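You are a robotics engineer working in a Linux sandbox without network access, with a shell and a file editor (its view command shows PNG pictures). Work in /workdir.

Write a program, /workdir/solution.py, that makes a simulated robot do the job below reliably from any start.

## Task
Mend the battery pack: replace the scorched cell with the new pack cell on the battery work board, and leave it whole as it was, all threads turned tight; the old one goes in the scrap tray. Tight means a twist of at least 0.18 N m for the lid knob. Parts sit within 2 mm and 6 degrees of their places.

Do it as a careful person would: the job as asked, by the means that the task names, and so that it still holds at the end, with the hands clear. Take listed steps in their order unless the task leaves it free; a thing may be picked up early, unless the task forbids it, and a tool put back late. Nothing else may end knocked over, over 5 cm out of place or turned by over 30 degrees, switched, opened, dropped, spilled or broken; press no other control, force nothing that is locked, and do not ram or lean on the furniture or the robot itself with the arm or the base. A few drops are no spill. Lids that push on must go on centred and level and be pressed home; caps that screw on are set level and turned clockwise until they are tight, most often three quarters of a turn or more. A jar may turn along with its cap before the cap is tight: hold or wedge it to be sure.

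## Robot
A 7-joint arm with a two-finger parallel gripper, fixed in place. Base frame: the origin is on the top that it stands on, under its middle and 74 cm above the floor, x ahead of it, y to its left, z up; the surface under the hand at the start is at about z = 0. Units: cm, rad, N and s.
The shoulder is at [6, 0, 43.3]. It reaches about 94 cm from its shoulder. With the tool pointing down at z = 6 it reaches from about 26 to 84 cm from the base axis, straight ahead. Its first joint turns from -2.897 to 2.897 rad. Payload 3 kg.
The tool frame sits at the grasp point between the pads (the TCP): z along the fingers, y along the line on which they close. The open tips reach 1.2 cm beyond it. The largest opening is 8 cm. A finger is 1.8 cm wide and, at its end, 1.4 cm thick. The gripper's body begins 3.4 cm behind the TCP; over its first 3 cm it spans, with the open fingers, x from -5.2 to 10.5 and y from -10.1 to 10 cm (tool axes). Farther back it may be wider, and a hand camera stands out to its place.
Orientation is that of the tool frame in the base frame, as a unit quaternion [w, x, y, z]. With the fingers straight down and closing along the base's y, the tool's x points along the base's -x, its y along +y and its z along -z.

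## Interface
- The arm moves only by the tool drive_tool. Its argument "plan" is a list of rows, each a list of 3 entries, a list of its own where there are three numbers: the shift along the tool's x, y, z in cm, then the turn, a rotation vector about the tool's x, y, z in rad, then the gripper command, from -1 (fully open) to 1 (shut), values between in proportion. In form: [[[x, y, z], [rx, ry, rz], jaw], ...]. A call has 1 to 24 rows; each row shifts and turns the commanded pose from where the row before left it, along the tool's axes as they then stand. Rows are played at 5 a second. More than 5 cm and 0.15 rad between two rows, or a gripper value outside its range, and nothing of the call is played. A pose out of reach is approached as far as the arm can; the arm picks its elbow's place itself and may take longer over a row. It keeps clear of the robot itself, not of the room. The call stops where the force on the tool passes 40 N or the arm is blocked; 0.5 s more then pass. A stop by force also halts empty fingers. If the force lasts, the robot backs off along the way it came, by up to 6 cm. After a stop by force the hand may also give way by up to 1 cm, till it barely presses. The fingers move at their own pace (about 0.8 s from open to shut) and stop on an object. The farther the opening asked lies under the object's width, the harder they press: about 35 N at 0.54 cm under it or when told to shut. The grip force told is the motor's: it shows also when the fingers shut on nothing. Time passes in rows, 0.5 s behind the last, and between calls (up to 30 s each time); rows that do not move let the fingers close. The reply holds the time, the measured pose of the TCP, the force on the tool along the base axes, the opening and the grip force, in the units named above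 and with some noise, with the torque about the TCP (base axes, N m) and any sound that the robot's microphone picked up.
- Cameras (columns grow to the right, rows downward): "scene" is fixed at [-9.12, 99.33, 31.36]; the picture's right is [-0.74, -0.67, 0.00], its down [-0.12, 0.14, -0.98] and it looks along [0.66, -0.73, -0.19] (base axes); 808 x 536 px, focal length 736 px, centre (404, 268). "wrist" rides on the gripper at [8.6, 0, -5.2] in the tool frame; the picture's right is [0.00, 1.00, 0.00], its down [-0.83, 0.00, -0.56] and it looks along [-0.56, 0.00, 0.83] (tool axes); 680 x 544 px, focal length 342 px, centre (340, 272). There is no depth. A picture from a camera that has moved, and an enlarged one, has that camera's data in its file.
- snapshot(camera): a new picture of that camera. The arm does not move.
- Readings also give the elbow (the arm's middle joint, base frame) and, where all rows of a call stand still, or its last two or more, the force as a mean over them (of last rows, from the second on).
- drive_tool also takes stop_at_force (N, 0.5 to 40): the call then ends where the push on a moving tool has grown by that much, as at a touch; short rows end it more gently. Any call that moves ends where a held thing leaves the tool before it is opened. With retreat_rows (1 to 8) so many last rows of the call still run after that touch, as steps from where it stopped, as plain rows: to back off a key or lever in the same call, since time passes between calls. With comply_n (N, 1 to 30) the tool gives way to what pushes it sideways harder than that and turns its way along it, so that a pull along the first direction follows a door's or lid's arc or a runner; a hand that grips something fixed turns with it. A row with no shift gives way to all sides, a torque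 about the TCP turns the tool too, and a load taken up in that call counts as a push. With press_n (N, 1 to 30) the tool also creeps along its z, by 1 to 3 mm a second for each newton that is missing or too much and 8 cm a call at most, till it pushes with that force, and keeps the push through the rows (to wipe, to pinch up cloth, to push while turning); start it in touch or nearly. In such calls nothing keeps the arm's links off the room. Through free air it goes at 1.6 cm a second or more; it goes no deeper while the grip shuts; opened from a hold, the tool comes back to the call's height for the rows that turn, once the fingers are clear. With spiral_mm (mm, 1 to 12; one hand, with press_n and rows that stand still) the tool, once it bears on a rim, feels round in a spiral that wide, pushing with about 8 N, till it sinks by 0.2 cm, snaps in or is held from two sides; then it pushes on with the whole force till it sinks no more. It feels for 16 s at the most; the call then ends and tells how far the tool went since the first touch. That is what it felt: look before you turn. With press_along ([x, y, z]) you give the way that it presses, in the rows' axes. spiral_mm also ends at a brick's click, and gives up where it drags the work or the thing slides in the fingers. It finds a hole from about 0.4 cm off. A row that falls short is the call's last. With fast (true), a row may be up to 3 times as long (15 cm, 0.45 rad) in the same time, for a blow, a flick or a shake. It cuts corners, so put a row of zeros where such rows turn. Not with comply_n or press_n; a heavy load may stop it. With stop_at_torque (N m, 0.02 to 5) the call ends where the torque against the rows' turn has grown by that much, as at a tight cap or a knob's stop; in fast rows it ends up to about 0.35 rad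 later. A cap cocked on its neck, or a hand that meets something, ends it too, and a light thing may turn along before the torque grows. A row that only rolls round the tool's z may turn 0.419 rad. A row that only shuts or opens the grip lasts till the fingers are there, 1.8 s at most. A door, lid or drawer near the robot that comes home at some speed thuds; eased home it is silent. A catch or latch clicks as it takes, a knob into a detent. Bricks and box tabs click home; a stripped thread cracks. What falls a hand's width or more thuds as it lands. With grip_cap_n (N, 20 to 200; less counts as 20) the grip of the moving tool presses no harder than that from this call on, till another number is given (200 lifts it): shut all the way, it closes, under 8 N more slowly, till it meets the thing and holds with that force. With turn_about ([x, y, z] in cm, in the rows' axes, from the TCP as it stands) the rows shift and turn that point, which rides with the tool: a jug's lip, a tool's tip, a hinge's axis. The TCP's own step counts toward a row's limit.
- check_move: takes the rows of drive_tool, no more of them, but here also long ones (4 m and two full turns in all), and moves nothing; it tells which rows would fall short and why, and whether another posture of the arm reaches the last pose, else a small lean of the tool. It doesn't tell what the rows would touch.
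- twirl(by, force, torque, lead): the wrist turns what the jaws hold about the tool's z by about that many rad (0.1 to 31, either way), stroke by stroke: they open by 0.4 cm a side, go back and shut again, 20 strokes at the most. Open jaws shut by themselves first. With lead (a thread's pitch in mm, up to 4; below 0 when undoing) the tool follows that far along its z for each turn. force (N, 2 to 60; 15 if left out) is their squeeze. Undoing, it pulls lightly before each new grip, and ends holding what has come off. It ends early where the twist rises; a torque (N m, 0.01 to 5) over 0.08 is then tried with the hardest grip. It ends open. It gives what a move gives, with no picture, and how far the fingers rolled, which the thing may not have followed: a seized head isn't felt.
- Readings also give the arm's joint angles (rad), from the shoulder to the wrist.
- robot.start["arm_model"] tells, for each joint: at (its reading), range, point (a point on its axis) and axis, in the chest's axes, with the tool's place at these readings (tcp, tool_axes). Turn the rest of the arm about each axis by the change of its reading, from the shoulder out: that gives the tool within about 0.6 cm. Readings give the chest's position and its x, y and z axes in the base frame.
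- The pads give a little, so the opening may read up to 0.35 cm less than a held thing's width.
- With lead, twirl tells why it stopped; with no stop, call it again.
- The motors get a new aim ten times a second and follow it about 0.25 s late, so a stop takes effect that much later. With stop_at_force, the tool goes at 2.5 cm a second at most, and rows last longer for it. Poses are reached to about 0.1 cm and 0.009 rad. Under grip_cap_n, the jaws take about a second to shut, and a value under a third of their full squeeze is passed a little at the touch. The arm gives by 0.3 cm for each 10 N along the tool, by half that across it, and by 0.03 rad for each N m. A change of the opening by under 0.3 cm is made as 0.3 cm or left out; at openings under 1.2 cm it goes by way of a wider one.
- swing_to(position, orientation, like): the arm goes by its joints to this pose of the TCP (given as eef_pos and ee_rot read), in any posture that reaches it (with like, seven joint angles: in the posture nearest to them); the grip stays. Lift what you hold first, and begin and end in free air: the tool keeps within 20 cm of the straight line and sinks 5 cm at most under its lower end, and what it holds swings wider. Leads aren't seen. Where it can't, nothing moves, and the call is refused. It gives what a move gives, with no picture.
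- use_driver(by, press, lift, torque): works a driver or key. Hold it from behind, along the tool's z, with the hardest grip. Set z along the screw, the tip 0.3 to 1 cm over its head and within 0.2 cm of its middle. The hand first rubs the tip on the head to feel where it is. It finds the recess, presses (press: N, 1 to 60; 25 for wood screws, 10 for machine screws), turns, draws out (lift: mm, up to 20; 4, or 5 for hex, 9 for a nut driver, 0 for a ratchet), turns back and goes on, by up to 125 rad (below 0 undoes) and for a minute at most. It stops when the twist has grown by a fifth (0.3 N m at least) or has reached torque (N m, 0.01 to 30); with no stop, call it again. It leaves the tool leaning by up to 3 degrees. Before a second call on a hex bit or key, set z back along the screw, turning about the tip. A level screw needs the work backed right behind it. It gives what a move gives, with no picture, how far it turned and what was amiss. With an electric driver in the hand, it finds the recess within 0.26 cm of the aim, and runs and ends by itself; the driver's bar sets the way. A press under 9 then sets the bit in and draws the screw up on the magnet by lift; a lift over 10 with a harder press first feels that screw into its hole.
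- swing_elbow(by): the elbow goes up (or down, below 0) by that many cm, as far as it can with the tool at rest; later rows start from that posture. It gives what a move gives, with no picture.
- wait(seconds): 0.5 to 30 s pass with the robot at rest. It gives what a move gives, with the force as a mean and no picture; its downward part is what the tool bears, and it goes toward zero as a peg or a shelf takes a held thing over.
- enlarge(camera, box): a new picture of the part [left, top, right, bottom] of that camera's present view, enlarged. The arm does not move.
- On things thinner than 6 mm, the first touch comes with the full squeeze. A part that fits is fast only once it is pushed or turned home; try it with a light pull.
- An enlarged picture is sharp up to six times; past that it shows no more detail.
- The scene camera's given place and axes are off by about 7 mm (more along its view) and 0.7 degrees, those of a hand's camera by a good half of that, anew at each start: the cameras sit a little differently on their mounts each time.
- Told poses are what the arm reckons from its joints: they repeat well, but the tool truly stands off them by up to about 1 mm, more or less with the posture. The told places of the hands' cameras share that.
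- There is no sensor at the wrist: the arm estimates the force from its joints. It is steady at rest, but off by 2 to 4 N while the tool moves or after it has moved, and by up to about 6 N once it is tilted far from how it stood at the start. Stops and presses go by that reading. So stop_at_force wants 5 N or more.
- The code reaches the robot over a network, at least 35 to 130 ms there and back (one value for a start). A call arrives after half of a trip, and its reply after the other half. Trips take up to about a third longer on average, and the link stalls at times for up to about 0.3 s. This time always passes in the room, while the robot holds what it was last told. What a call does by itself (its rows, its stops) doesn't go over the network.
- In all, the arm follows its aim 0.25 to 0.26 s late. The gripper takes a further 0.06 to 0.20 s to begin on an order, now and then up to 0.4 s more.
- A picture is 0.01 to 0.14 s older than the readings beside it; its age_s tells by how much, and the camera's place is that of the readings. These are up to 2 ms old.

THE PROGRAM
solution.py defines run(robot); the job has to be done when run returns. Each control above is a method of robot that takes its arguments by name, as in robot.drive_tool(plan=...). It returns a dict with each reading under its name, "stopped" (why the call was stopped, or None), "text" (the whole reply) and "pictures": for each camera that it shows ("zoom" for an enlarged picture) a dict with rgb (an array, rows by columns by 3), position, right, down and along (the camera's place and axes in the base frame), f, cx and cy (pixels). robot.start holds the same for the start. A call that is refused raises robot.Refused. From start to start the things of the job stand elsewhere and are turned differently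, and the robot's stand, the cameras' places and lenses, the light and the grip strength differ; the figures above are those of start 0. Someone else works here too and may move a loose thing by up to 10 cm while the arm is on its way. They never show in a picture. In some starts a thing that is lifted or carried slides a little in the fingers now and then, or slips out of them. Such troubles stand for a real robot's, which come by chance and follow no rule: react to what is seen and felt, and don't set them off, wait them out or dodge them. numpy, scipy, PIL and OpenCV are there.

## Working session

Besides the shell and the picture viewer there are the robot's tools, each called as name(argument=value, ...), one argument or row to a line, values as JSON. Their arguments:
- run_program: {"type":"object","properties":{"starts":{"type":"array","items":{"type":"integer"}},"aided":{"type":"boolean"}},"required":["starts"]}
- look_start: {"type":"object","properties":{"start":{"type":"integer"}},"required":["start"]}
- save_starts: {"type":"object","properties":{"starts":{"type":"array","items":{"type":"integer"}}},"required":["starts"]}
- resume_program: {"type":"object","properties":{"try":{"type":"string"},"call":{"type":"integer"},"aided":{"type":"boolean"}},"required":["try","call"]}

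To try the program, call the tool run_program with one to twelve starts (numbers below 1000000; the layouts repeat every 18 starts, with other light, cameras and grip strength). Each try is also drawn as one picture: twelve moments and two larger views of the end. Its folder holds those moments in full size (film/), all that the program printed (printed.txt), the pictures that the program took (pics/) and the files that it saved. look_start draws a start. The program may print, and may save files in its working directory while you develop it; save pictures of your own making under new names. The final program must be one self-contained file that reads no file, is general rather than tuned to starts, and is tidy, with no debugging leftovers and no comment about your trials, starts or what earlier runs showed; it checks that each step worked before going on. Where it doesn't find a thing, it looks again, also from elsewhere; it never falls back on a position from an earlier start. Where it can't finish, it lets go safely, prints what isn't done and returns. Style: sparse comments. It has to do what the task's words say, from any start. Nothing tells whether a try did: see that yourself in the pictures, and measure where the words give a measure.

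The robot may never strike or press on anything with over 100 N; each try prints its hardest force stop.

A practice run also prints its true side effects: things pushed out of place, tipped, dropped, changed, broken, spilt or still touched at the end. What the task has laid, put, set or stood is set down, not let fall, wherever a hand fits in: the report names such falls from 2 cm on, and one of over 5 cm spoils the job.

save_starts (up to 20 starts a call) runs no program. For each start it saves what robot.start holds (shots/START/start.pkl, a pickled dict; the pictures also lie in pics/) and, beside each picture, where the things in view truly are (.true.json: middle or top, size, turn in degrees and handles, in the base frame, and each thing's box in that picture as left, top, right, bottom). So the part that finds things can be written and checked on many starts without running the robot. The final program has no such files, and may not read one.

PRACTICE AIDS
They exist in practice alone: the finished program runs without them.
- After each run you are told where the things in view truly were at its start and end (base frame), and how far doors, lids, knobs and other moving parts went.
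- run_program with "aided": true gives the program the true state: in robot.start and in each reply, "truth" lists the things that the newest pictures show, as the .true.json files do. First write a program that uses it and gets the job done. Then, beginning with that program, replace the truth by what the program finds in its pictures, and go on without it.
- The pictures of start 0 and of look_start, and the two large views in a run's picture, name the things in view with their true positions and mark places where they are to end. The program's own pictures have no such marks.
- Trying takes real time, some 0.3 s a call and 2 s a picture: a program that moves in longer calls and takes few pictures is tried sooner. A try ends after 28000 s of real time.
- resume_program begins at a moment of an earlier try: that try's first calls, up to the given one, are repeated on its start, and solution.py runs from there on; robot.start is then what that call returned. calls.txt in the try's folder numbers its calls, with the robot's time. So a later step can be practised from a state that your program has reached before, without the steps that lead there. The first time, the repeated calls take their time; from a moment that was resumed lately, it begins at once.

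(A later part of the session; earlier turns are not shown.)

```bash
cd /workdir; ls; wc -l src/*.py; cat build.sh; cat src/a_geom.py src/c_arm.py
```

```text
__pycache__
b1.py
b2.py
b3.py
b4.py
b5.py
b6.py
bm.py
build.sh
cams.pkl
cap.py
dv.py
ed.py
ev.py
lg.sh
mont.py
old
pics
pr.py
rp.py
runs
seg.sh
shots
solution.py
src
st.py
start0
t1.py
t10.py
t11.py
t12.py
t13.py
t14.py
t15.py
t16.py
t17.py
t18.py
t19.py
t2.py
t20.py
t21.py
t22.py
t23.py
t3.py
t4.py
t5.py
t6.py
t7.py
t8.py
t9.py
tr.py
v
x1.py
x2.py
x3.py
x4.py
x5.py
xlib.py
  271 src/a_geom.py
  331 src/b_see.py
  251 src/c_arm.py
  324 src/d_world.py
  268 src/e_hand.py
  285 src/f_job.py
   70 src/z_dev.py
 1800 total
#!/bin/bash
cd /workdir; cat src/a_geom.py src/b_see.py src/c_arm.py src/d_world.py src/e_hand.py src/f_job.py > solution.py
[ "$1" = final ] || cat src/z_dev.py $1 >> solution.py
python3 -m pyflakes solution.py 2>/dev/null; python3 -m py_compile solution.py; wc -l solution.py
"""Mends the battery pack: opens it, swaps the scorched cell for the new one and closes it tight."""
from collections import Counter, namedtuple
from contextlib import suppress
from itertools import product
from operator import itemgetter

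import cv2
import numpy as np
from scipy import ndimage
from scipy.spatial.transform import Rotation

TURN = 2 * np.pi
inv = np.linalg.inv
norm = np.linalg.norm
first = itemgetter(0)


# Geometry: poses are 4 x 4 matrices, lengths are in cm.

def frame(p=(0, 0, 0), R=np.eye(3)):
    T = np.eye(4)
    T[:3, :3], T[:3, 3] = R, p
    return T


def twist(v):
    return frame(v[:3], cv2.Rodrigues(np.array(v[3:], float))[0])


def untwist(T):
    return np.r_[T[:3, 3], Rotation.from_matrix(T[:3, :3]).as_rotvec()]


def flat(x=0., y=0., z=0., yaw=0.):
    return twist([x, y, z, 0, 0, yaw])


def pitch(angle):
    return twist([0, 0, 0, 0, angle, 0])


def apply(T, P):
    return np.asarray(P, float) @ T[:3, :3].T + T[:3, 3]


def wrap(angle, period=TURN):
    return (angle + period / 2) % period - period / 2


def heading(T):
    return np.arctan2(-T[0, 1], T[1, 1])


def tilt(T):
    return np.arccos(np.clip(T[2, 2], -1, 1))


def unit(v):
    return v / np.maximum(norm(v, axis=-1, keepdims=True), 1e-9)


def ramp(x, low, high):
    return np.clip((x - low) / (high - low), 0, 1)


def lift(xy, z):
    return np.c_[xy, np.broadcast_to(z, len(xy))]


def circle(radius, count=24, centre=(0, 0)):
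    a = np.arange(count) * TURN / count
    return np.c_[radius * np.cos(a), radius * np.sin(a)] + centre


def rectangle(length, width, centre=(0, 0)):
    return np.array([[-1, -1], [1, -1], [1, 1], [-1, 1]]) * [length / 2, width / 2] + centre


# Colours, with the white balance set so that the lid is neutral.

def chroma(rgb):
    log = np.log(np.maximum(rgb, 0) + 6)
    return log[..., 0] - log[..., 1], log[..., 2] - log[..., 1]


def near(u, v, centre, radius):
    return ramp(np.hypot(u - centre[0], v - centre[1]), 1.25 * radius, .75 * radius)


BOARD_RGB = np.array([117., 131., 120.])
COLOURS = {
    'red': lambda u, v: ramp(u, .42, .7) * ramp(v, -.5, -.3) * ramp(v, .45, .3),
    'orange': lambda u, v: ramp(u, .5, .65) * ramp(v, -.5, -.75),
    'yellow': lambda u, v: ramp(u, .6, .5) * ramp(u, -.2, 0) * ramp(v, -.7, -1.),
    'purple': lambda u, v: ramp(u, .1, .3) * ramp(v, .25, .5),
    'green': lambda u, v: ramp(u, -.3, -.6) * ramp(v, .1, -.1),
    'brown': lambda u, v: ramp(u, .28, .4) * ramp(u, .85, .7) * ramp(v, -.05, -.15) * ramp(v, -.75, -.6),
    'grey': lambda u, v: near(u, v, (.02, 0), .085),
    'board': lambda u, v: near(u, v, (-.11, -.085), .075),
    'wood': lambda u, v: near(u, v, (.21, -.33), .16),
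    'cool': lambda u, v: ramp(u - v, .33, .2) * near(u, v, (-.1, -.1), .3),
}


def share(rgb, colour):
    return COLOURS[colour](*chroma(rgb))


# Shapes

class Prism:
    """A counter-clockwise outline drawn out from z0 to z1."""

    def __init__(self, outline, z0, z1, colour=None, hollow=False, step=.3):
        self.outline, self.z0, self.z1, self.colour, self.hollow = outline, z0, z1, colour, hollow
        self.low, self.high = np.r_[outline.min(0), z0], np.r_[outline.max(0), z1]
        run = np.roll(outline, -1, 0) - outline
        self.along = unit(run)
        self.out = self.along[:, ::-1] * [1, -1]
        counts = np.ceil(norm(run, axis=1) / step).astype(int)
        self.side = np.repeat(np.arange(len(run)), counts)
        part = np.concatenate([(np.arange(n) + .5) / n for n in counts])
        self.rim = outline[self.side] + part[:, None] * run[self.side]
        count = int(np.ceil((z1 - z0) / step))
        self.levels = z0 + (np.arange(count) + .5) / count * (z1 - z0)

    def contour(self, eye):
        """Rows of point, tangent and outward direction along the silhouette."""
        facing = ((eye[:2] - self.outline) * self.out).sum(1) > 0
        rows = []
        for z, up in ((self.z1, 1), (self.z0, -1)):
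            on = facing[self.side] != (up * (eye[2] - z) > 0)
            side = self.side[on]
            rows.append(np.c_[lift(self.rim[on], z), lift(self.along[side], 0), lift(self.out[side], up)])
        for i in np.flatnonzero(facing != np.roll(facing, 1)):
            out = self.out[i] + self.out[i - 1]
            rows.append([[*self.outline[i], z, 0, 0, 1, *out, 0] for z in self.levels])
        return np.vstack(rows)

    def skin(self):
        step = .4 if max(self.high - self.low) < 20 else 1.
        x, y = np.meshgrid(*(np.arange(a + step / 2, b, step) for a, b in zip(self.low[:2], self.high[:2])))
        face = np.c_[x.ravel(), y.ravel()]
        face = face[(((face[:, None] - self.outline) * self.out).sum(2) < 0).all(1) & (not self.hollow)]
        rim = self.rim[::1 + len(self.outline) // 16]
        return np.vstack([lift(np.vstack([face, rim]), z) for z in (self.z0, self.z1)]
                         + [lift(rim[::2], z) for z in self.levels[1::2]])

    def contains(self, P, margin):
        within = (((P[:, None, :2] - self.outline) * self.out).sum(2) < -margin).all(1)
        return within & (P[:, 2] > self.z0 + margin) & (P[:, 2] < self.z1 - margin) & (not self.hollow)

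    def hides(self, eye, P, margin=.12):
        ray = P - eye
        ray = ray - .3 * unit(ray) + 1e-9
        grow = np.array([margin, margin, 0])
        a, b = (self.low - grow - eye) / ray, (self.high + grow - eye) / ray
        enter, leave = np.minimum(a, b).max(1), np.maximum(a, b).min(1)
        return (enter < leave) & (enter < 1) & (leave > 0) & (not self.hollow)


class Mark:
    """The edge of a patch or hole in a face that looks up (1) or down (-1), darker or lighter than what is round it."""

    def __init__(self, outline, z, colour, facing=1):
        edge = Prism(outline, z, z + .1)
        self.z, self.colour, self.facing = z, colour, facing
        self.rows = np.c_[lift(edge.rim, z), lift(edge.along[edge.side], 0), lift(edge.out[edge.side], 0)]

    def contour(self, eye):
        return self.rows[self.facing * (eye[2] - self.z) > .2 * norm(eye - self.rows[:, :3], axis=1)]


class Shape:
    """Prisms with their marks. A turn about z by 1 / order of the circle leaves the thing as it was.

    holds: heights of the TCP for the usual grasp, from above and across width.
    pinches: further places to grip, as a frame whose y is the closing line, with the width there.
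    turns: quarter turns from upright when x, y, z or -z points up; None where it cannot rest so.
    """

    def __init__(self, prisms, marks=(), screws=(), order=1, width=0., holds=(), pinches=(), turns=(1, 1, 0, 2)):
        self.prisms, self.marks, self.screws = prisms, marks, np.reshape(screws, (-1, 3))
        self.order, self.width, self.holds, self.pinches, self.turns = order, width, holds, pinches, turns
        self.colours = {p.colour for p in prisms} - {None}
        self.corners = np.vstack([lift(p.outline, z) for p in prisms for z in (p.z0, p.z1)])
        self.middle = (self.corners.min(0) + self.corners.max(0)) / 2
        self.radius = norm(self.corners - self.middle, axis=1).max()
        self.boxes = np.array([[p.low, p.high] for p in prisms])
        self.skin = np.vstack([p.skin() for p in prisms])

    def variants(self, T, most=8):
        count = min(self.order, most)
        return [T @ flat(yaw=TURN * i / count) for i in range(count)]

    def spin(self, T):
        """The turn about a round thing's axis that brings its x uppermost."""
        return flat(yaw=np.arctan2(T[2, 1], T[2, 0]) * (self.order > 1 and abs(T[2, 2]) < .999))

    def posed(self, p, attitude):
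        """The pose that has the middle at p."""
        return flat(*p) @ frame(R=attitude[:3, :3]) @ flat(*-self.middle)

    def standing(self, T, z):
        """T raised or lowered to rest on the level z."""
        return flat(z=z - apply(T, self.corners)[:, 2].min()) @ T

    def turns_from_upright(self, T):
        axis = np.abs(T[2, :3]).argmax()
        return self.turns[axis + (axis == 2 and T[2, 2] < 0)]


def star(tip, valley, lobes=8, count=32):
    a = np.arange(count) * TURN / count
    return circle(1., count) * (tip - (tip - valley) * np.abs(np.sin(a * lobes / 2)))[:, None]


# Each shape has its origin under its middle. The case's is on the table, with x towards the tray's end.
BOARD_TOP, TRAY_FLOOR, STUD_TOP, SLOT_RIM, THREAD = 1.4, .4, 11.3, 6.1, .1
STUDS, SLOTS = (-6.8, 6.8), 2.15 * np.arange(-2, 3)
CELL_SEAT, CONTACT_SEAT, LID_SEAT, KNOB_SEAT = 2.2, 8.7, 8.5, 10.7
KNOB_LOOSE = KNOB_SEAT + 4 * THREAD
CELL_LENGTH, CELL_RADIUS, KNOB_HEIGHT, LID_HEIGHT = 6.5, .9, 1.5, 2.2

ON_SIDE = twist([0, 0, 0, np.pi / 2, 0, 0])

KNOB = Shape([Prism(star(1.39, 1.19), .565, 1.47, 'red'), Prism(circle(.62, 16), 0, .565, 'red')],
             [Mark(circle(.31), KNOB_HEIGHT, 'dark'), Mark(circle(.34), 0, 'dark', -1)],
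             order=8, width=2.65, holds=[1.6],
             pinches=[*((flat(z=z), 2.65) for z in (.85, .68)), (flat(z=.75) @ ON_SIDE, 1.5)])
LID = Shape([Prism(rectangle(16.16, 3.59), 0, 2.17, 'grey')],
            [*(Mark(circle(.355, 24, (x, 0)), LID_HEIGHT, 'any') for x in STUDS),
             Mark(rectangle(15.6, 3), 0, 'dark', -1)],
            width=3.6, holds=[1.6], turns=(1, 2, 0, 2),
            pinches=[(flat(x, 0, 1.1) @ roll, width) for x in (0, -3.5, 3.5, -7, 7)
                     for roll, width in ((np.eye(4), 3.6), (ON_SIDE, 2.2))])
CONTACT = Shape([Prism(rectangle(15.14, 2.57), .2, .41, 'green'), Prism(rectangle(3.42, 1.56), .45, 1.44, 'yellow'),
                 Prism(rectangle(9.5, .9), 0, .2)],
                [*(Mark(circle(.37, 24, (x, 0)), .41, 'any') for x in STUDS),
                 *(Mark(circle(.45, 24, (x, 0)), 0, 'any', -1) for x in SLOTS)],
                width=1.52, holds=[1.9], turns=(None, None, 0, 2),
                pinches=[(flat(z=1), 1.52), (flat(z=1, yaw=np.pi / 2), 3.4),
                         *((flat(x, 0, .45), 2.55) for x in (0, -3.5, 3.5, -6.5, 6.5))])
CELL, OLD_CELL = (
    Shape([Prism(circle(.91, 32), .1, 6.38, colour), Prism(circle(.7, 8), 0, CELL_LENGTH)], [mark],
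          order=24, width=1.76, holds=[6.05, 6.7], turns=turns,
          pinches=[*((flat(z=z), 1.76) for z in (3.25, 4.8, 5.8, 1.7, .7)), (flat(z=3.25) @ ON_SIDE, 6.5)])
    for colour, mark, turns in (('purple', Mark(circle(.68), 6.45, 'light'), (1, 1, 0, 2)),
                                ('brown', Mark(circle(.36), CELL_LENGTH, 'light'), (0, 0, 0, 0))))
CASE = Shape([Prism(rectangle(17.92, 6.3), 1.73, 1.88, 'grey'), Prism(rectangle(11.54, 2.98), 1.93, 6.02, 'dark'),
              *(Prism(circle(.3, 8, (x, 0)), 1.9, STUD_TOP) for x in STUDS)],
             screws=[[x, y, 2.01] for x in (-8.2, 8.2) for y in (-2.4, 2.4)])
TRAY = Shape([Prism(rectangle(12, 9), 0, 2.2, 'red', hollow=True), Prism(rectangle(11.4, 8.4), 0, 2.2, hollow=True),
              Prism(rectangle(11.4, 8.4), 0, TRAY_FLOOR)])
BENCH = Shape([Prism(rectangle(58, 20, (0, 5)), 0, BOARD_TOP), Prism(circle(1.7, 12, (-17, 0)), BOARD_TOP, 3.2),
               *(Prism(rectangle(10, .6, (0, y)), BOARD_TOP, 2.2) for y in (-3.7, 3.7)),
               *(Prism(rectangle(.6, 5, (x, 0)), BOARD_TOP, 2.2) for x in (-9.5, 9.5))])
LEAFLET = np.array([[x, min(15.3 + .3 * rise, 24) + 2 * max(rise - 28, 0), min(rise, 28)]
                    for x in np.arange(-32, 32.1, 2) for rise in np.arange(0, 38, 1.5)])


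class Body:
    def __init__(self, shape, T=None, name=''):
        self.shape, self.T, self.name, self.confirmed = shape, T, name, False

    @property
    def middle(self):
        return apply(self.T, self.shape.middle)

    def turned_over(self):
        return self.shape.posed(self.middle, self.T @ ON_SIDE @ ON_SIDE)


# Moving

DOWN = pitch(np.pi)
SHOULDER, WRIST = np.array([6, 0, 43.3]), np.array([0, 0, -21])


class Trouble(Exception):
    """The job cannot go on."""


class OutOfReach(Trouble):
    """The hand cannot get to a place."""


class Missing(Trouble):
    """A thing is nowhere to be seen."""


class Lost(Exception):
    """The held part has left the fingers."""


def upright(p, yaw):
    return flat(*p, yaw) @ DOWN


def mid_heading(p):
    """The tool's heading at p with the last joint in the middle of its range."""
    return np.arctan2(p[1], p[0] - SHOULDER[0]) + .785


def leans(tool):
    return tool[2, 2] > -.955


def posture(tool):
    """With the elbow up: the reach from shoulder to wrist, the wrist's bend and the last joint's turn from its middle."""
    to_hand = apply(tool, WRIST) - SHOULDER
    forearm = to_hand * [1, 1, 0]
    for _ in range(4 if leans(tool) else 1):
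        spoke = unit(forearm @ tool[:3, :2])
        to_wrist = to_hand - 8.8 * tool[:3, :2] @ spoke
        reach = norm(to_wrist)
        slope = np.arcsin(to_wrist[2] / reach) - np.arccos(min((reach ** 2 + 476) / (78.6 * reach), 1)) - .21
        forearm = np.r_[unit(to_wrist[:2]) * np.cos(slope), np.sin(slope)]
    bend = np.arctan2(forearm @ tool[:3, :2] @ spoke, forearm @ tool[:3, 2])
    return reach, bend, wrap(np.arctan2(-spoke[1], -spoke[0]) - .785)


def wrist_turn(tool):
    return posture(tool)[2]


def straightened(tool):
    """The upright pose from which the wrist bends into a leaning one without turning its last joint."""
    p = [*apply(tool, WRIST)[:2], tool[2, 3]]
    return upright(p, mid_heading(p) + wrist_turn(tool)) if leans(tool) else tool


def awkwardness(tool):
    """How hard a pose is for the arm; infinite where it is out of reach."""
    reach, bend, turn = posture(tool)
    swing = abs(wrap(heading(tool) - mid_heading(apply(tool, WRIST)) - turn)) if leans(tool) else 0
    if not (24 < reach < 70 and bend > (.15 + .1 * swing if leans(tool) else -.45) and abs(turn) < 2.72 and swing < 2.1):
        return np.inf
    return .03 * turn ** 2 + .1 * max(reach - 66, 0) + .2 * swing ** 2


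def reachable(tool):
    return np.isfinite(awkwardness(tool))


def glide(start, goal, step):
    """Poses from start to goal, eased at both ends, the way round that the wrist can turn."""
    yaws = heading(start), heading(goal)
    turn = wrap(yaws[1] - yaws[0])
    turn += TURN * np.round((wrist_turn(goal) - wrist_turn(start) - turn) / TURN)
    lean = flat(yaw=-yaws[0]) @ frame(R=start[:3, :3])
    bend = untwist(flat(yaw=-yaws[1]) @ frame(R=goal[:3, :3]) @ inv(lean))
    shift = goal[:3, 3] - start[:3, 3]
    rows = max(norm(shift) / step, (abs(turn) + norm(bend)) / .14)
    count = int(np.ceil(rows)) + (2 if rows > 1.5 else 0)
    pace = np.ones(max(count, 1))
    if count > 3:
        pace[[1, -2]], pace[[0, -1]] = .7, .3
    return [flat(*start[:3, 3] + s * shift, yaws[0] + s * turn) @ twist(s * bend) @ lean
            for s in np.cumsum(pace) / pace.sum()]


class Arm:
    def __init__(self, robot):
        self.robot, self.camera, self.holding = robot, Camera(), None
        self.offset, self.jaw, self.reply = np.zeros(6), -1., robot.start
        self.aim = self.reading

    @property
    def reading(self):
        w, x, y, z = self.reply['ee_rot']
        return frame(self.reply['eef_pos'], Rotation.from_quat([x, y, z, w]).as_matrix())

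    @property
    def pose(self):
        """The tool's pose, made to agree with the told poses of its camera."""
        T = self.reading
        return frame(T[:3, 3] + self.offset[:3], (twist(self.offset) @ T)[:3, :3])

    @property
    def opening(self):
        return self.reply['grip_width']

    def look(self):
        view = View(self.robot.snapshot(camera='wrist')['pictures']['wrist'], self.camera, self.opening)
        offset = untwist(view.tool @ inv(self.reading))
        offset[:3] = view.tool[:3, 3] - self.reading[:3, 3]
        self.offset += (offset - self.offset) * (.4 if self.offset.any() else 1)
        return view

    def zoom(self, view, p):
        """An enlarged picture round the point p of the present view."""
        corner = np.clip(view.project(p) - [75, 60], 0, np.array(view.raw.shape[1::-1]) - [150, 120]).astype(int)
        reply = self.robot.enlarge(camera='wrist', box=[*corner.tolist(), *(corner + [150, 120]).tolist()])
        return View(reply['pictures']['zoom'], self.camera)

    def play(self, rows, **options):
        """Plays rows of shift and turn; False where the arm stopped short."""
        for offset in range(0, len(rows), 24):
            start, plan = self.aim, []
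            for row in rows[offset:offset + 24]:
                plan.append([list(map(float, row[:3])), list(map(float, row[3:])), self.jaw])
                self.aim = self.aim @ twist(row)
            self.reply = self.robot.drive_tool(plan=plan, **options)
            stopped, here = self.reply['stopped'], self.reading
            lag = untwist(inv(self.aim) @ here)
            astray = norm(lag[:3]) > 1.2 or norm(lag[3:]) > .1
            if stopped and 'on the row' in self.reply['text'] and 'stop_at_torque' not in options:
                way = unit(self.aim[:3, 3] - start[:3, 3])
                self.aim = frame(start[:3, 3] + way * (way @ (here - start)[:3, 3]), self.aim[:3, :3])
            elif 'press_n' in options:
                self.aim = frame(here[:3, 3], self.aim[:3, :3])
            elif stopped or astray:
                self.aim = here
            if self.holding and (self.opening < self.holding - .5 or 'left the tool' in self.reply['text']):
                self.holding = None
                raise Lost
            if stopped or astray:
                return False
        return True

    def follow(self, poses, **options):
        rows, aim = [], self.aim
        for pose in poses:
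            step = untwist(inv(aim) @ pose)
            rows.append(np.r_[step[:3].round(2), step[3:].round(3)])
            aim = aim @ twist(rows[-1])
        return self.play(rows, **options)

    def raise_elbow(self):
        if abs(self.reply['joint angles'][4]) > .25:
            with suppress(self.robot.Refused):
                self.reply = self.robot.swing_elbow(by=30)
            self.resync()

    def resync(self):
        lag = untwist(inv(self.aim) @ self.reading)
        if norm(lag[:3]) > .3 or norm(lag[3:]) > .025:
            self.aim = self.reading

    def go(self, *goals, step=4., **options):
        poses = [self.aim]
        for goal in goals:
            if not np.allclose(goal, poses[-1], atol=2e-3):
                poses += glide(poses[-1], goal, step)
        return self.follow(poses[1:], **options)

    def rise(self, height, step=1., **options):
        return self.go(flat(z=height) @ self.aim, step=step, **options)

    def settle(self, goal, point=(0, 0, 0), turn=False, within=.03):
        """Corrects the aim till a point of the tool, and if asked its heading, are where they are at goal."""
        for _ in range(7):
            here = apply(self.pose, point)
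            miss, yaw = apply(goal, point) - here, turn * wrap(heading(goal) - heading(self.pose))
            if norm(miss[:2]) < within and abs(miss[2]) < .08 and abs(yaw) < within / 10:
                return
            miss = .75 * miss * min(1, .5 / norm(miss))
            self.follow([flat(*here + miss, .75 * yaw) @ flat(*-here) @ self.aim])

    def roll(self, angle, rise=0., rate=.41, **options):
        """Rolls the tool counter-clockwise as seen from above."""
        count = int(np.ceil(abs(angle) / rate))
        marks = np.linspace(0, 1, count + 1)[:, None] * [0, 0, -rise, 0, 0, -angle]
        return self.play(np.diff(np.c_[marks[:, :3].round(2), marks[:, 3:].round(3)], axis=0), **options)

    def stay(self, rows=1, **options):
        return self.play(np.zeros((rows, 6)), **options)

    def open(self, width):
        self.holding, jaw = None, float(np.clip(1 - width / 4, -1, 1))
        if jaw != self.jaw:
            self.jaw = jaw
            self.stay()

    def close(self, **options):
        self.jaw = 1.
        self.stay(2, **options)
        return self.opening


def hand_boxes(opening):
    """The hand as boxes in the tool frame."""
    half = opening / 2
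    boxes = [[[-2.5, -10.1, -5], [2.5, 10.1, -3.4]], [[-3.2, -10.4, -11], [3.2, 10.4, -5]],
             [[-5.2, -1.7, -11], [0, 1.7, -4.6]], [[7.4, -1.6, -9], [10.5, 1.6, -4.6]],
             [[0, -1.6, -11], [11.8, 1.6, -6.2]], [[-8, -8, -32], [8, 8, -11]]]
    for inner, outer, x, back, tip in ((0, 1.45, .92, -1, 1.2), (.3, 2.8, 1.1, -3.4, -1)):
        boxes += [[[-x, half + inner, back], [x, half + outer, tip]], [[-x, -half - outer, back], [x, -half - inner, tip]]]
    return np.array(boxes)


def lowest(T, boxes):
    """The height of each box, given in the frame T, above the table."""
    return apply(T, boxes.mean(1))[:, 2] - (boxes[:, 1] - boxes[:, 0]) @ np.abs(T[2, :3]) / 2


class Space:
    """The table and what stands on it."""

    def __init__(self, points):
        self.points = points.astype(np.float32)

    def gaps(self, T, boxes):
        """How far each box, given in the frame T, is from the nearest thing."""
        centres, halves = boxes.mean(1), (boxes[:, 1] - boxes[:, 0]) / 2
        world, extents = apply(T, centres), halves @ np.abs(T[:3, :3]).T
        gaps = lowest(T, boxes)
        around = ((self.points > (world - extents).min(0) - 3) & (self.points < (world + extents).max(0) + 3)).all(1)
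        if around.any():
            local = apply(inv(T), self.points[around])
            outside = np.maximum(np.abs(local - centres[:, None]) - halves[:, None], 0)
            gaps = np.minimum(gaps, np.sqrt((outside ** 2).sum(2).min(1)))
        return np.minimum(gaps, 3)

    def cost(self, tool, opening):
        """How cramped and awkward a pose of the hand is; infinite where it does not fit."""
        cost = awkwardness(tool)
        if np.isinf(cost):
            return cost
        gaps = self.gaps(tool, hand_boxes(opening))
        return cost + np.exp(-gaps / .6).sum() if gaps.min() > .17 else np.inf
```

```bash
cd /workdir; cat src/e_hand.py
```

```text
# Taking things and setting them down

SPARE = 1.4
LEANS = (0, .26, -.26, .52, -.52, .79, -.79, 1.05, -1.05)
PAD_SPOTS = ((0, 0), (0, .4), (0, .7), (.35, .87), (-.35, .87), (.6, .62), (-.6, .62))

# turns: quarter turns then left to do. release: the part's pose at the end. path: the tool's poses while it is laid flat.
Way = namedtuple('Way', 'cost turns grasp width release path')


def usual_grasps(shape):
    """Ways to hold an upright part: a cost and the tool's pose in the part's frame."""
    turns = [np.pi / 8] if shape is KNOB else [0] if shape.order > 1 else [0, np.pi]
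    leans = (0, .2, -.2, .35, .5) if shape is OLD_CELL else (0,)
    return [(rank + 3 * abs(lean), flat(z=z, yaw=turn) @ pitch(lean) @ DOWN)
            for (rank, z), turn, lean in product(enumerate(shape.holds), turns, leans)]


def ways_to_flip(shape):
    """Ways to turn a long part off its back: held near one end, it is stood on the other and drawn down flat."""
    slab = shape.prisms[0]
    half, width, z = slab.high[0], 2 * slab.high[1], .7 * slab.z0 + .3 * slab.z1
    for end, (aside, back) in product((flat(), flat(yaw=np.pi)), PAD_SPOTS[1:]):
        path, hover = [], max(1.5 - z - back, 0)
        for s in np.linspace(0, 1, 37):
            # The lower end is dragged along a little, so that it cannot jam against the table.
            part = flat(2 * min(3 * s - 1, 0) - half, 0, s * hover) @ pitch(1.3 * (s - 1)) @ flat(half)
            grasp = flat(half - 3, 0, z) @ pitch(-.79 - 2.35 * s) @ flat(yaw=np.pi) @ flat(aside, 0, -back)
            path.append((end @ grasp, end @ part @ grasp))
        yield Way(abs(aside) + back + 2, 0, path[0][0], width, np.eye(4), [tool for _, tool in path])


def ways_to_right(shape, T):
    """Ways to take a part however it lies and to set it down turned about the line on which the fingers close."""
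    T = shape.standing(T, 0)
    own, ways = Space(apply(T, shape.skin)), {}
    falls = shape.order < 9
    for number, (spin, (pinch, width)) in enumerate(product(shape.variants(shape.spin(T)), shape.pinches)):
        pinch, boxes = spin @ pinch, hand_boxes(width + .5)
        line, point = (T @ pinch)[:3, 1], (T @ pinch)[:3, 3]
        if abs(line[2]) > (.72 if shape.order == 1 else .4):
            continue
        rests = [pitch(quarter * np.pi / 2) @ inv(pinch) for quarter in range(4)]
        releases = [(shape.turns_from_upright(rest), abs(short), shape.standing(pitch(short) @ rest, 0))
                    for rest in rests if shape.turns_from_upright(rest) is not None
                    for short in ((0, .26, -.26) if falls else (0,))]
        down = unit(line * line[2] - [0, 0, 1])
        for side, lean, (aside, back) in product((1, -1) if shape.order == 1 else (1,), LEANS, PAD_SPOTS):
            tool = frame(point, np.c_[np.cross(side * line, down), side * line, down]) @ pitch(lean) @ flat(aside, 0, -back)
            if own.gaps(tool, boxes).min() < .19:
                continue
            grasp = inv(T) @ tool
            cost = abs(aside) + back + abs(lean) + 4 * abs(line[2]) + .1 * norm(pinch[:3, 3] - shape.middle)
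            for turns, short, release in releases:
                hover = max(.25 - lowest(release @ grasp, boxes).min(), 0)
                if hover <= 1.6 * falls and (release @ grasp)[2, 2] < -.45:
                    total = cost + 8 * turns + 3 * hover + 4 * short + (np.pi - tilt(release @ grasp)) ** 2
                    way, key = Way(total, turns, grasp, width, flat(z=hover) @ release, []), (number, side, lean, turns)
                    ways[key] = min(ways.get(key, way), way, key=first)
    flips = [way for way in ways_to_flip(shape) if own.gaps(T @ way.grasp, hand_boxes(way.width + .5)).min() > .19
             ] if shape.order == 1 and T[2, 2] < -.9 else []
    return sorted([*ways.values(), *flips], key=first)


class Handler(Observer):
    """Takes things, watches them in the fingers and sets them down."""

    def __init__(self, robot):
        super().__init__(robot)
        self.seen_grip = self.grip_quality = None

    def free_places(self, body, release=np.eye(4)):
        """Poses, each with a cost, at which a part can be let go in that attitude: in the tray or on bare ground."""
        shape, yaws = body.shape, np.arange(8) * TURN / 8
        release = flat(*-apply(release, shape.middle)[:2]) @ release
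        if body is self.old:
            room = [4.9, 3.4] - np.abs(apply(release, shape.corners)[:, :2]).max()
            return [(.3 * np.hypot(x, y), self.tray.T @ flat(*room * [x, y], TRAY_FLOOR, yaw) @ release)
                    for x, y, yaw in product(np.linspace(-1, 1, 5), (-1, 0, 1), yaws)]
        taken = np.any([self.footprint(other, 6 if other in (self.new, self.tray) else 3)
                        for other in self.things(body, self.bench)], 0)
        spots = []
        for yaw, z in product(yaws, (0, BOARD_TOP)):
            outline = self.footprint(Body(shape, self.bench.T @ flat(yaw=yaw) @ release), 1)
            bare = cv2.erode(np.uint8((self.ground == z) & ~taken), np.uint8(outline), borderValue=0,
                             anchor=(-int(GRID_X[0]), -int(GRID_Y[0])))
            spots += [(GRID_X[j], GRID_Y[i], z, yaw) for i, j in np.argwhere(bare)]
        spots = np.reshape(spots, (-1, 4))
        costs = .05 * norm(spots[:, :2] - self.local(body.middle)[:2], axis=1) + .15 * np.maximum(spots[:, 1] - 4, 0)
        thinned = np.unique((np.linspace(0, 1, min(len(spots), 400), endpoint=False) ** 3 * len(spots)).astype(int))
        return [(costs[i], self.bench.T @ flat(*spots[i]) @ release) for i in np.argsort(costs, kind='stable')[thinned]]

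    def ranked(self, space, poses, grasps, width):
        """Poses of a part with their costs, best first, where the hand has room for each of the grasps."""
        now = wrist_turn(self.arm.aim)
        options = [(cost + sum(space.cost(T @ grasp, width + SPARE) for grasp in grasps)
                    + .1 * abs(wrist_turn(T @ grasps[0]) - now), T) for cost, T in poses]
        return sorted((option for option in options if np.isfinite(option[0])), key=first)

    def pick(self, body, goals=None):
        """Tries to take a part upright, so that it can be put at one of the goals; gives that goal, or None."""
        shape, space, options = body.shape, self.space(body), []
        for cost, grasp in usual_grasps(shape) if tilt(body.T) < .35 else ():
            starts = self.ranked(space, [(cost, T) for T in shape.variants(body.T, 24)], [grasp], shape.width)
            ends = self.ranked(space, goals, [grasp], shape.width) if starts and goals else starts
            if ends:
                options.append((starts[0][0] + ends[0][0], starts[0][1], grasp, ends[0][1]))
        if options:
            _, body.T, grasp, goal = min(options, key=first)
            return goal if self.take(body, grasp, shape.width) else None
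        if not self.rearrange(body):
            self.search(body)
        return None

    def rearrange(self, body):
        """Sets down a part that lies badly nearer to upright, or else where that can be done; False if there is no way."""
        ways, space, rest = ways_to_right(body.shape, body.T), self.space(), self.space(body)
        options = [(way.cost + space.cost(body.T @ way.grasp, way.width + SPARE), way) for way in ways]
        for _, way in sorted((option for option in options if np.isfinite(option[0])), key=first):
            later = [ways[0].grasp] * (way.turns > ways[0].turns)
            if self.ranked(rest, self.free_places(body, way.release), (way.path[::9] or [way.grasp]) + later, way.width):
                if self.take(body, way.grasp, way.width):
                    self.park(way.release, way.path, later)
                return True
        return False

    def take(self, body, grasp, width):
        """Goes to a part, grips it and draws it up clear of what is round it."""
        arm, planned = self.arm, body.T
        arm.open(width + SPARE)
        if not (self.travel(planned @ grasp @ flat(z=-5)) and self.measure(body, [arm.look()])):
            self.search(body)
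            return False
        tool = body.T @ grasp
        if norm(body.T[:3, 3] - planned[:3, 3]) > .6 or self.space(body).gaps(tool, hand_boxes(width + SPARE)).min() < .08:
            return False
        if arm.go(tool @ flat(z=-2.5), tool, step=.6, stop_at_force=10):
            arm.settle(tool, turn=body.shape.order == 1, within=.03 if body.middle[2] > 5 else .08)
            if self.seize(body, width):
                self.draw_out()
                return True
        self.let_go(width)
        self.search(body)
        return False

    def seize(self, body, width):
        """Shuts the fingers on a resting part and notes how it sits in them."""
        arm = self.arm
        if abs(arm.close() - width) > .3:
            return False
        view = arm.look()
        line = view.tool[:3, 1]
        body.T = rough = flat(*line * (line @ (view.tool[:3, 3] - body.middle))) @ body.T
        if body.shape is KNOB and tilt(body.T) < .3:
            self.align_lobes(body, [view])
        roll = .015 * (body.shape.order > 8 and tilt(body.T) < .3)
        slack = [.2, .1, 0, roll, roll, 0 if roll else .05]
        quality = fit([view], [(body, slack, flat(*view.tool[:3, 3], heading(view.tool)))], self.things(body), (.3, .15, .06))[0]
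        if quality < .3 or norm(body.T[:3, 3] - rough[:3, 3]) > .5:
            body.T = rough
        body.confirmed = False
        self.held, self.grip, arm.holding = body, inv(view.tool) @ body.T, arm.opening
        self.grip_quality, self.seen_grip = self.fit_grip(view, self.grip)
        return True

    def draw_out(self):
        space, body = self.space(), self.held
        clear = (z for z in np.arange(1, 11, .5) if space.gaps(flat(z=z) @ body.T, body.shape.boxes).min() > .7)
        self.arm.rise(next(clear, 11), step=.6)

    def fit_grip(self, view, grip, freedom=1.):
        trial = Body(self.held.shape, view.tool @ grip)
        slack = freedom * np.array([.5, .05, .5, .02 if trial.shape.order > 8 else .002, .1, .02])
        quality = fit([view], [(trial, slack, view.tool)], (), (.5, .25, .12, .06))[0]
        return quality, inv(view.tool) @ trial.T

    def check_grip(self):
        """Looks whether the held part has slid in the fingers, and notes how it sits then."""
        view = self.arm.look()
        unmoved = max(self.fit_grip(view, grip, 1e-5)[0] for grip in (self.grip, self.seen_grip))
        quality, seen = self.fit_grip(view, self.seen_grip)
        if quality < .7 * self.grip_quality:
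            slides = [twist([x, 0, z, 0, angle, 0]) for x, z, angle in product((-.6, 0, .6), (-.2, .4, 1), (-.2, 0, .2))]
            quality, seen = max([(quality, seen), *(self.fit_grip(view, slide @ self.seen_grip) for slide in slides)], key=first)
        if .85 * quality > unmoved and quality > .5 * self.grip_quality:
            self.grip = self.seen_grip = seen
        self.held.T = view.tool @ self.grip
        return view

    def let_go(self, width=None):
        arm = self.arm
        if self.held:
            self.held.T = arm.pose @ self.grip
        self.held = None
        arm.open((width or arm.opening) + SPARE)
        arm.go(arm.aim @ flat(z=-4.5), step=1.2)

    def set_down(self, goal, path):
        """Lets the held part down at goal and sees that it stays there; False, still holding it, where that is not free."""
        arm, body, tray = self.arm, self.held, self.tray.T

        def tool():
            return goal @ (path[0] if path else inv(self.grip))

        arrived = self.travel(flat(z=2.2) @ tool())
        view = self.check_grip()
        if body is self.old:
            if not self.measure(self.tray, [view]):
                self.search(self.tray)
            if not np.allclose(self.tray.T[:2], tray[:2], atol=.3):
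                return False
        if arrived and arm.go(flat(z=.8) @ tool(), step=.6, stop_at_force=12):
            arm.go(flat(z=.1 if path else -.1) @ tool(), step=.3, stop_at_force=8)
        if arm.pose[2, 3] > tool()[2, 3] + .6:
            arm.rise(2)
            self.ground[self.footprint(Body(body.shape, goal), 2)] = np.nan
            return False
        if path:
            arm.follow([goal @ pose for pose in path[1:]], stop_at_force=20)
            self.grip = inv(path[-1])
        self.let_go()
        body.T = self.resting(body.shape, body.T)
        if not self.measure(body, [arm.look()]):
            self.search(body)
        return True

    def park(self, release=np.eye(4), path=(), later=()):
        """Sets the held part down at a free place, if it can be done at one where the later grasps have room."""
        body, arm = self.held, self.arm
        for _ in range(4):
            space, places, grasps = self.space(), self.free_places(body, release), path[::9] or [inv(self.grip)]
            goals = self.ranked(space, places, [*grasps, *later], arm.opening) or self.ranked(space, places, grasps, arm.opening)
            if goals and self.set_down(goals[0][1], path):
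                return
        raise Trouble(f'there is no free place for the {body.name}')

    def search(self, body, views=()):
        """Searches, and at last also under the loose lid, which is hollow."""
        try:
            super().search(body, views)
        except Missing:
            covered = self.lid.T
            if self.held or body.shape not in (CONTACT, KNOB) or covered[2, 3] > SLOT_RIM:
                raise
            self.ground[self.footprint(self.lid, 3)] = np.nan
            self.persist(self.shift, self.lid)
            body.T = covered
            super().search(body)

    def shift(self, body):
        if self.pick(body) is None:
            return False
        self.park()
        return True

    def persist(self, attempt, *args):
        """Repeats an attempt till it succeeds, finding the part again whenever it has slipped."""
        for _ in range(14):
            try:
                if attempt(*args):
                    return
            except Lost:
                body = self.held
                self.let_go(body.shape.width)
                self.search(body)
        raise Trouble('repeated attempts failed')
```

```bash
cd /workdir; cat src/f_job.py
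```

```text
# The job

STROKE = 5.4


class Mender(Handler):
    def in_pack(self, part):
        return (np.abs(apply(inv(self.case.T) @ part.T, part.shape.skin)[:, :2]) < [9.5, 3.7]).all(1).any()

    def on_stud(self, part):
        x, y, z = apply(inv(self.case.T), part.T[:3, 3])
        return part.shape is KNOB and np.hypot(abs(x) - STUDS[1], y) < .5 and z > LID_SEAT and tilt(part.T) < .35

    def fetch(self, part):
        """Tries to get a part into the hand, upright."""
        if not self.on_stud(part):
            return self.pick(part) is not None
        if self.unscrew(part):
            self.draw_out()
        return self.held is part

    def remove(self, part):
        if self.in_pack(part) and self.fetch(part):
            self.park()
        return not self.in_pack(part)

    # Knobs

    def reach_knob(self, knob, turn):
        """Brings the open fingers round a knob on its stud, with the wrist turned so far from its middle."""
        arm = self.arm

        def tool():
            return upright(knob.T[:3, 3] + [0, 0, KNOB.holds[0]], mid_heading(knob.T[:3, 3]) + turn)

        arm.open(KNOB.width + SPARE)
        if self.travel(flat(z=3) @ tool()) and self.measure(knob, [arm.look()]):
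            if arm.go(flat(z=1.5) @ tool(), tool(), step=.6, stop_at_force=10):
                arm.settle(tool())
                return True
            arm.rise(3)
        self.search(knob)
        return False

    def grip_knob(self, knob, **options):
        if abs(self.arm.close(**options) - KNOB.width) < .35:
            return True
        self.let_go(KNOB.width)
        self.search(knob)
        return False

    def turn_knob(self, knob, angle):
        """Turns the gripped knob counter-clockwise, following its thread."""
        rise = min(THREAD * angle / TURN, KNOB_LOOSE + .03 - knob.T[2, 3])
        self.arm.roll(angle, rise)
        knob.T = flat(z=rise) @ knob.T

    def unscrew(self, knob):
        """Turns a knob off its stud and ends holding it."""
        arm = self.arm
        if not self.reach_knob(knob, -STROKE / 2):
            return False
        for _ in range(9):
            if not self.grip_knob(knob):
                return False
            self.turn_knob(knob, STROKE)
            if knob.T[2, 3] > KNOB_LOOSE and self.comes_off(knob):
                return True
            arm.open(KNOB.width + 1.2)
            arm.roll(-STROKE)
        raise Trouble('a lid knob does not come off')

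    def comes_off(self, knob):
        """Lifts the gripped knob a little and sees whether the pack stays behind."""
        arm, stud = self.arm, knob.T[:3, 3]
        knob.T = flat(*arm.pose[:2, 3], arm.pose[2, 3] - KNOB.holds[0])
        if not self.seize(knob, KNOB.width):
            return False
        lid, others = Body(LID, self.lid.T), self.things(self.lid)
        fit([arm.look()], [(lid, [.1, .1, .05, 0, .005, .005])], [*others, knob], (.3, .12, .06))
        before = lid.T
        arm.rise(.5, step=.25)
        view = arm.look()
        knob.T = view.tool @ self.grip
        fit([view], [(lid, [.02, .02, .3, .005, .03, .002])], [*others, knob], (.5, .25, .12, .06))
        if apply(lid.T @ inv(before), stud)[2] - stud[2] < .17:
            return True
        arm.rise(-.5, step=.25)
        knob.T, self.held = flat(*stud), None
        return False

    def screw_on(self, knob, x):
        """Fetches a knob, sets it on its stud and runs it most of the way down."""
        arm = self.arm
        self.inspect_case()
        if not self.fetch(knob):
            return False
        stud = self.seat(x, KNOB_LOOSE)[:3, 3]
        yaw = mid_heading(stud) + STROKE / 2 + wrap(heading(arm.pose @ self.grip) - heading(arm.pose))
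        if not self.insert(flat(*stud, yaw), STUD_TOP):
            return False
        axis = flat(*(arm.aim @ self.grip)[:3, 3])
        start = inv(axis) @ arm.aim
        arm.follow([axis @ flat(z=-s * THREAD * STROKE / TURN, yaw=-s * STROKE) @ start for s in np.linspace(0, 1, 41)[1:]])
        self.let_go()
        knob.T = self.seat(x, KNOB_LOOSE - THREAD * STROKE / TURN)
        if not self.reach_knob(knob, STROKE / 2):
            return False
        for stroke in range(3):
            if stroke:
                arm.roll(-.2)
                arm.roll(STROKE)
                arm.settle(knob.T @ flat(z=KNOB.holds[0]))
            if not self.grip_knob(knob):
                return False
            self.turn_knob(knob, .2 - STROKE)
            arm.open(KNOB.width + 1.2)
        self.let_go(KNOB.width)
        return True

    def tighten(self, knob):
        """Turns a knob till the fingers slide round it, which takes about twice the twist asked for."""
        arm = self.arm
        if not self.reach_knob(knob, STROKE / 2):
            return False
        for _ in range(10):
            if wrist_turn(arm.aim) < -1.5:
                arm.roll(STROKE / 2 - wrist_turn(arm.aim))
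            arm.settle(knob.T @ flat(z=KNOB.holds[0]))
            if not self.grip_knob(knob, grip_cap_n=35):
                return False
            if arm.roll(-2 - wrist_turn(arm.aim), 0, .12, stop_at_torque=.3):
                arm.open(KNOB.width + 1.2)
                continue
            self.align_lobes(knob, [arm.look()])
            before = heading(knob.T)
            arm.roll(-.4, 0, .1)
            arm.stay(3)
            arm.open(KNOB.width + 1.2)
            seen = self.align_lobes(knob, [arm.look()]) > .5
            if seen and -wrap(heading(knob.T) - before + .25, TURN / 8) + .25 < .2:
                self.let_go(KNOB.width)
                return True
        self.let_go(KNOB.width)
        return False

    def fasten(self, knob, x):
        if self.on_stud(knob) and self.tighten(knob) and self.sits(knob, x, KNOB_SEAT):
            return True
        self.persist(self.screw_on, knob, x)
        return False

    # Cells

    def find_scorched(self):
        """Notes the slot whose cell has no white ring."""
        view = self.inspect_case()
        rings = [apply(self.seat(x, CELL_SEAT), lift(circle(.53), 6.45)) for x in SLOTS]
        whiteness = [np.median(sample(view.rgb, view.project(ring)).min(1)) for ring in rings]
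        darkest, second = np.argsort(whiteness)[:2]
        if whiteness[darkest] > .5 * whiteness[second]:
            self.view_of(self.case.T[:3, 3], 20, heading(self.arm.aim) + np.pi)
            return False
        self.slot = SLOTS[darkest]
        self.cells = [Body(CELL, self.seat(x, CELL_SEAT)) for x in SLOTS if x != self.slot]
        self.old.T = self.seat(self.slot, CELL_SEAT)
        return True

    def scrap(self):
        if not self.measure(self.tray, [self.view_of(self.tray.middle, 20, heading(self.arm.aim))]):
            self.search(self.tray)
        if self.pick(self.old, self.free_places(self.old)) is not None:
            self.park()
        return self.in_tray(self.old.middle)

    def renew(self):
        return self.mount(self.new, self.slot, CELL_SEAT, SLOT_RIM)

    # Putting parts in

    def lower_on(self, seat, entry, feel):
        """Lowers the held part to its seat, which it first meets with its foot at the height entry."""
        arm, shape = self.arm, self.held.shape
        tool, depth = seat @ inv(self.grip), entry + .25 - seat[2, 3]
        if not arm.go(flat(z=depth + 1) @ tool, flat(z=depth) @ tool, step=.8, stop_at_force=10):
            return False
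        arm.settle(flat(z=depth) @ tool, self.grip[:3, 3], turn=shape.order == 1)

        def left():
            return (arm.pose @ self.grip)[2, 3] - seat[2, 3]

        arm.rise(-left() - .1, step=.3, stop_at_force=9)
        if left() < (.12 if shape is KNOB else .4):
            return True
        if left() > depth - .7:
            if not feel:
                return False
            arm.stay(10, press_n=8, spiral_mm=2)
        arm.rise(-left() - .1, step=.3, stop_at_force=9)
        return left() < (.3 if shape is KNOB else .4)

    def insert(self, seat, entry):
        """Brings the held part to its seat; where it does not go in, parks it."""
        arm, part = self.arm, self.held
        place, hover = inv(self.case.T) @ seat, max(entry, CONTACT_SEAT) + 1.2 - seat[2, 3]
        aside = flat(y=-2.3 * (part is self.new), z=hover)
        for attempt in range(4):
            if not self.travel(self.case.T @ aside @ place @ inv(self.grip)):
                break
            view = self.check_grip()
            if attempt:
                self.measure(self.case, [view], .3)
            seat = self.case.T @ place
            arm.go(flat(z=hover) @ seat @ inv(self.grip), step=1.5)
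            if self.lower_on(seat, entry, attempt > 0):
                return True
            arm.rise(seat[2, 3] + hover - (arm.pose @ self.grip)[2, 3], step=.6)
        self.park()
        return False

    def mount(self, part, x, z, entry):
        self.inspect_case()
        seat = self.pick(part, [(0, T) for T in part.shape.variants(self.seat(x, z))])
        if seat is None or not self.insert(seat, entry):
            return False
        self.let_go()
        return self.sits(part, x, z)

    def sits(self, part, x, z):
        """Looks along the pack and at its side to see whether a part is in its place, the right way up."""
        shape, views = part.shape, [self.inspect_case()]
        views.append(self.view_of(self.seat(x, 0) @ [0, -6, 0, 1], 16.5, heading(self.case.T) + np.pi / 2))
        part.T = seat = self.seat(x, z)
        if shape is KNOB:
            self.align_lobes(part, views)
        quality = fit(views, [(part, [.3, .3, .3, .03, .03, .03 * (shape.order < 9)])], self.things(part))[0]
        if quality < .55:
            self.search(part)
        elif shape is CELL:
            self.find_plus_end(part)
        raised = (apply(part.T, shape.corners) - apply(seat, shape.corners))[:, 2]
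        return norm(part.T[:2, 3] - seat[:2, 3]) < .25 and np.abs(raised).max() < (.25 if shape is KNOB else .35)

    # The whole

    def steps(self):
        """What there is to do, in order: a description, an attempt and its arguments."""
        knobs = list(zip(self.knobs, STUDS))
        return [('find the pack, the new cell and the tray', self.survey),
                *((f'take off the {part.name}', self.remove, part) for part in (*self.knobs, self.lid, self.contact)),
                ('tell which cell is scorched', self.find_scorched),
                ('put the scorched cell in the tray', self.scrap),
                ('put the new cell in', self.renew),
                ('put back the contact board', self.mount, self.contact, 0, CONTACT_SEAT, STUD_TOP - .2),
                ('put back the lid', self.mount, self.lid, 0, LID_SEAT, STUD_TOP),
                *((f'screw on the {knob.name}', self.screw_on, knob, x) for knob, x in knobs),
                *((f'tighten the {knob.name}', self.fasten, knob, x) for knob, x in (*knobs[::-1], knobs[1]))]

    def withdraw(self):
        """Sets down what is still held and takes the hand away."""
        arm = self.arm
        with suppress(Trouble, Lost, self.robot.Refused):
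            if self.held:
                self.park()
        with suppress(Lost, self.robot.Refused):
            if arm.holding:
                arm.rise(-arm.aim[2, 3], step=.5, stop_at_force=8)
        with suppress(self.robot.Refused):
            if arm.jaw == 1:
                self.let_go()
            arm.rise(max(26 - arm.aim[2, 3], 0), step=2)


def run(robot):
    mender = Mender(robot)
    steps = mender.steps()
    try:
        while steps:
            mender.persist(*steps[0][1:])
            steps.pop(0)
    except (Trouble, robot.Refused) as trouble:
        print(f'Stopped: {trouble}. Not done:', '; '.join(dict.fromkeys(step[0] for step in steps)))
    mender.withdraw()
```

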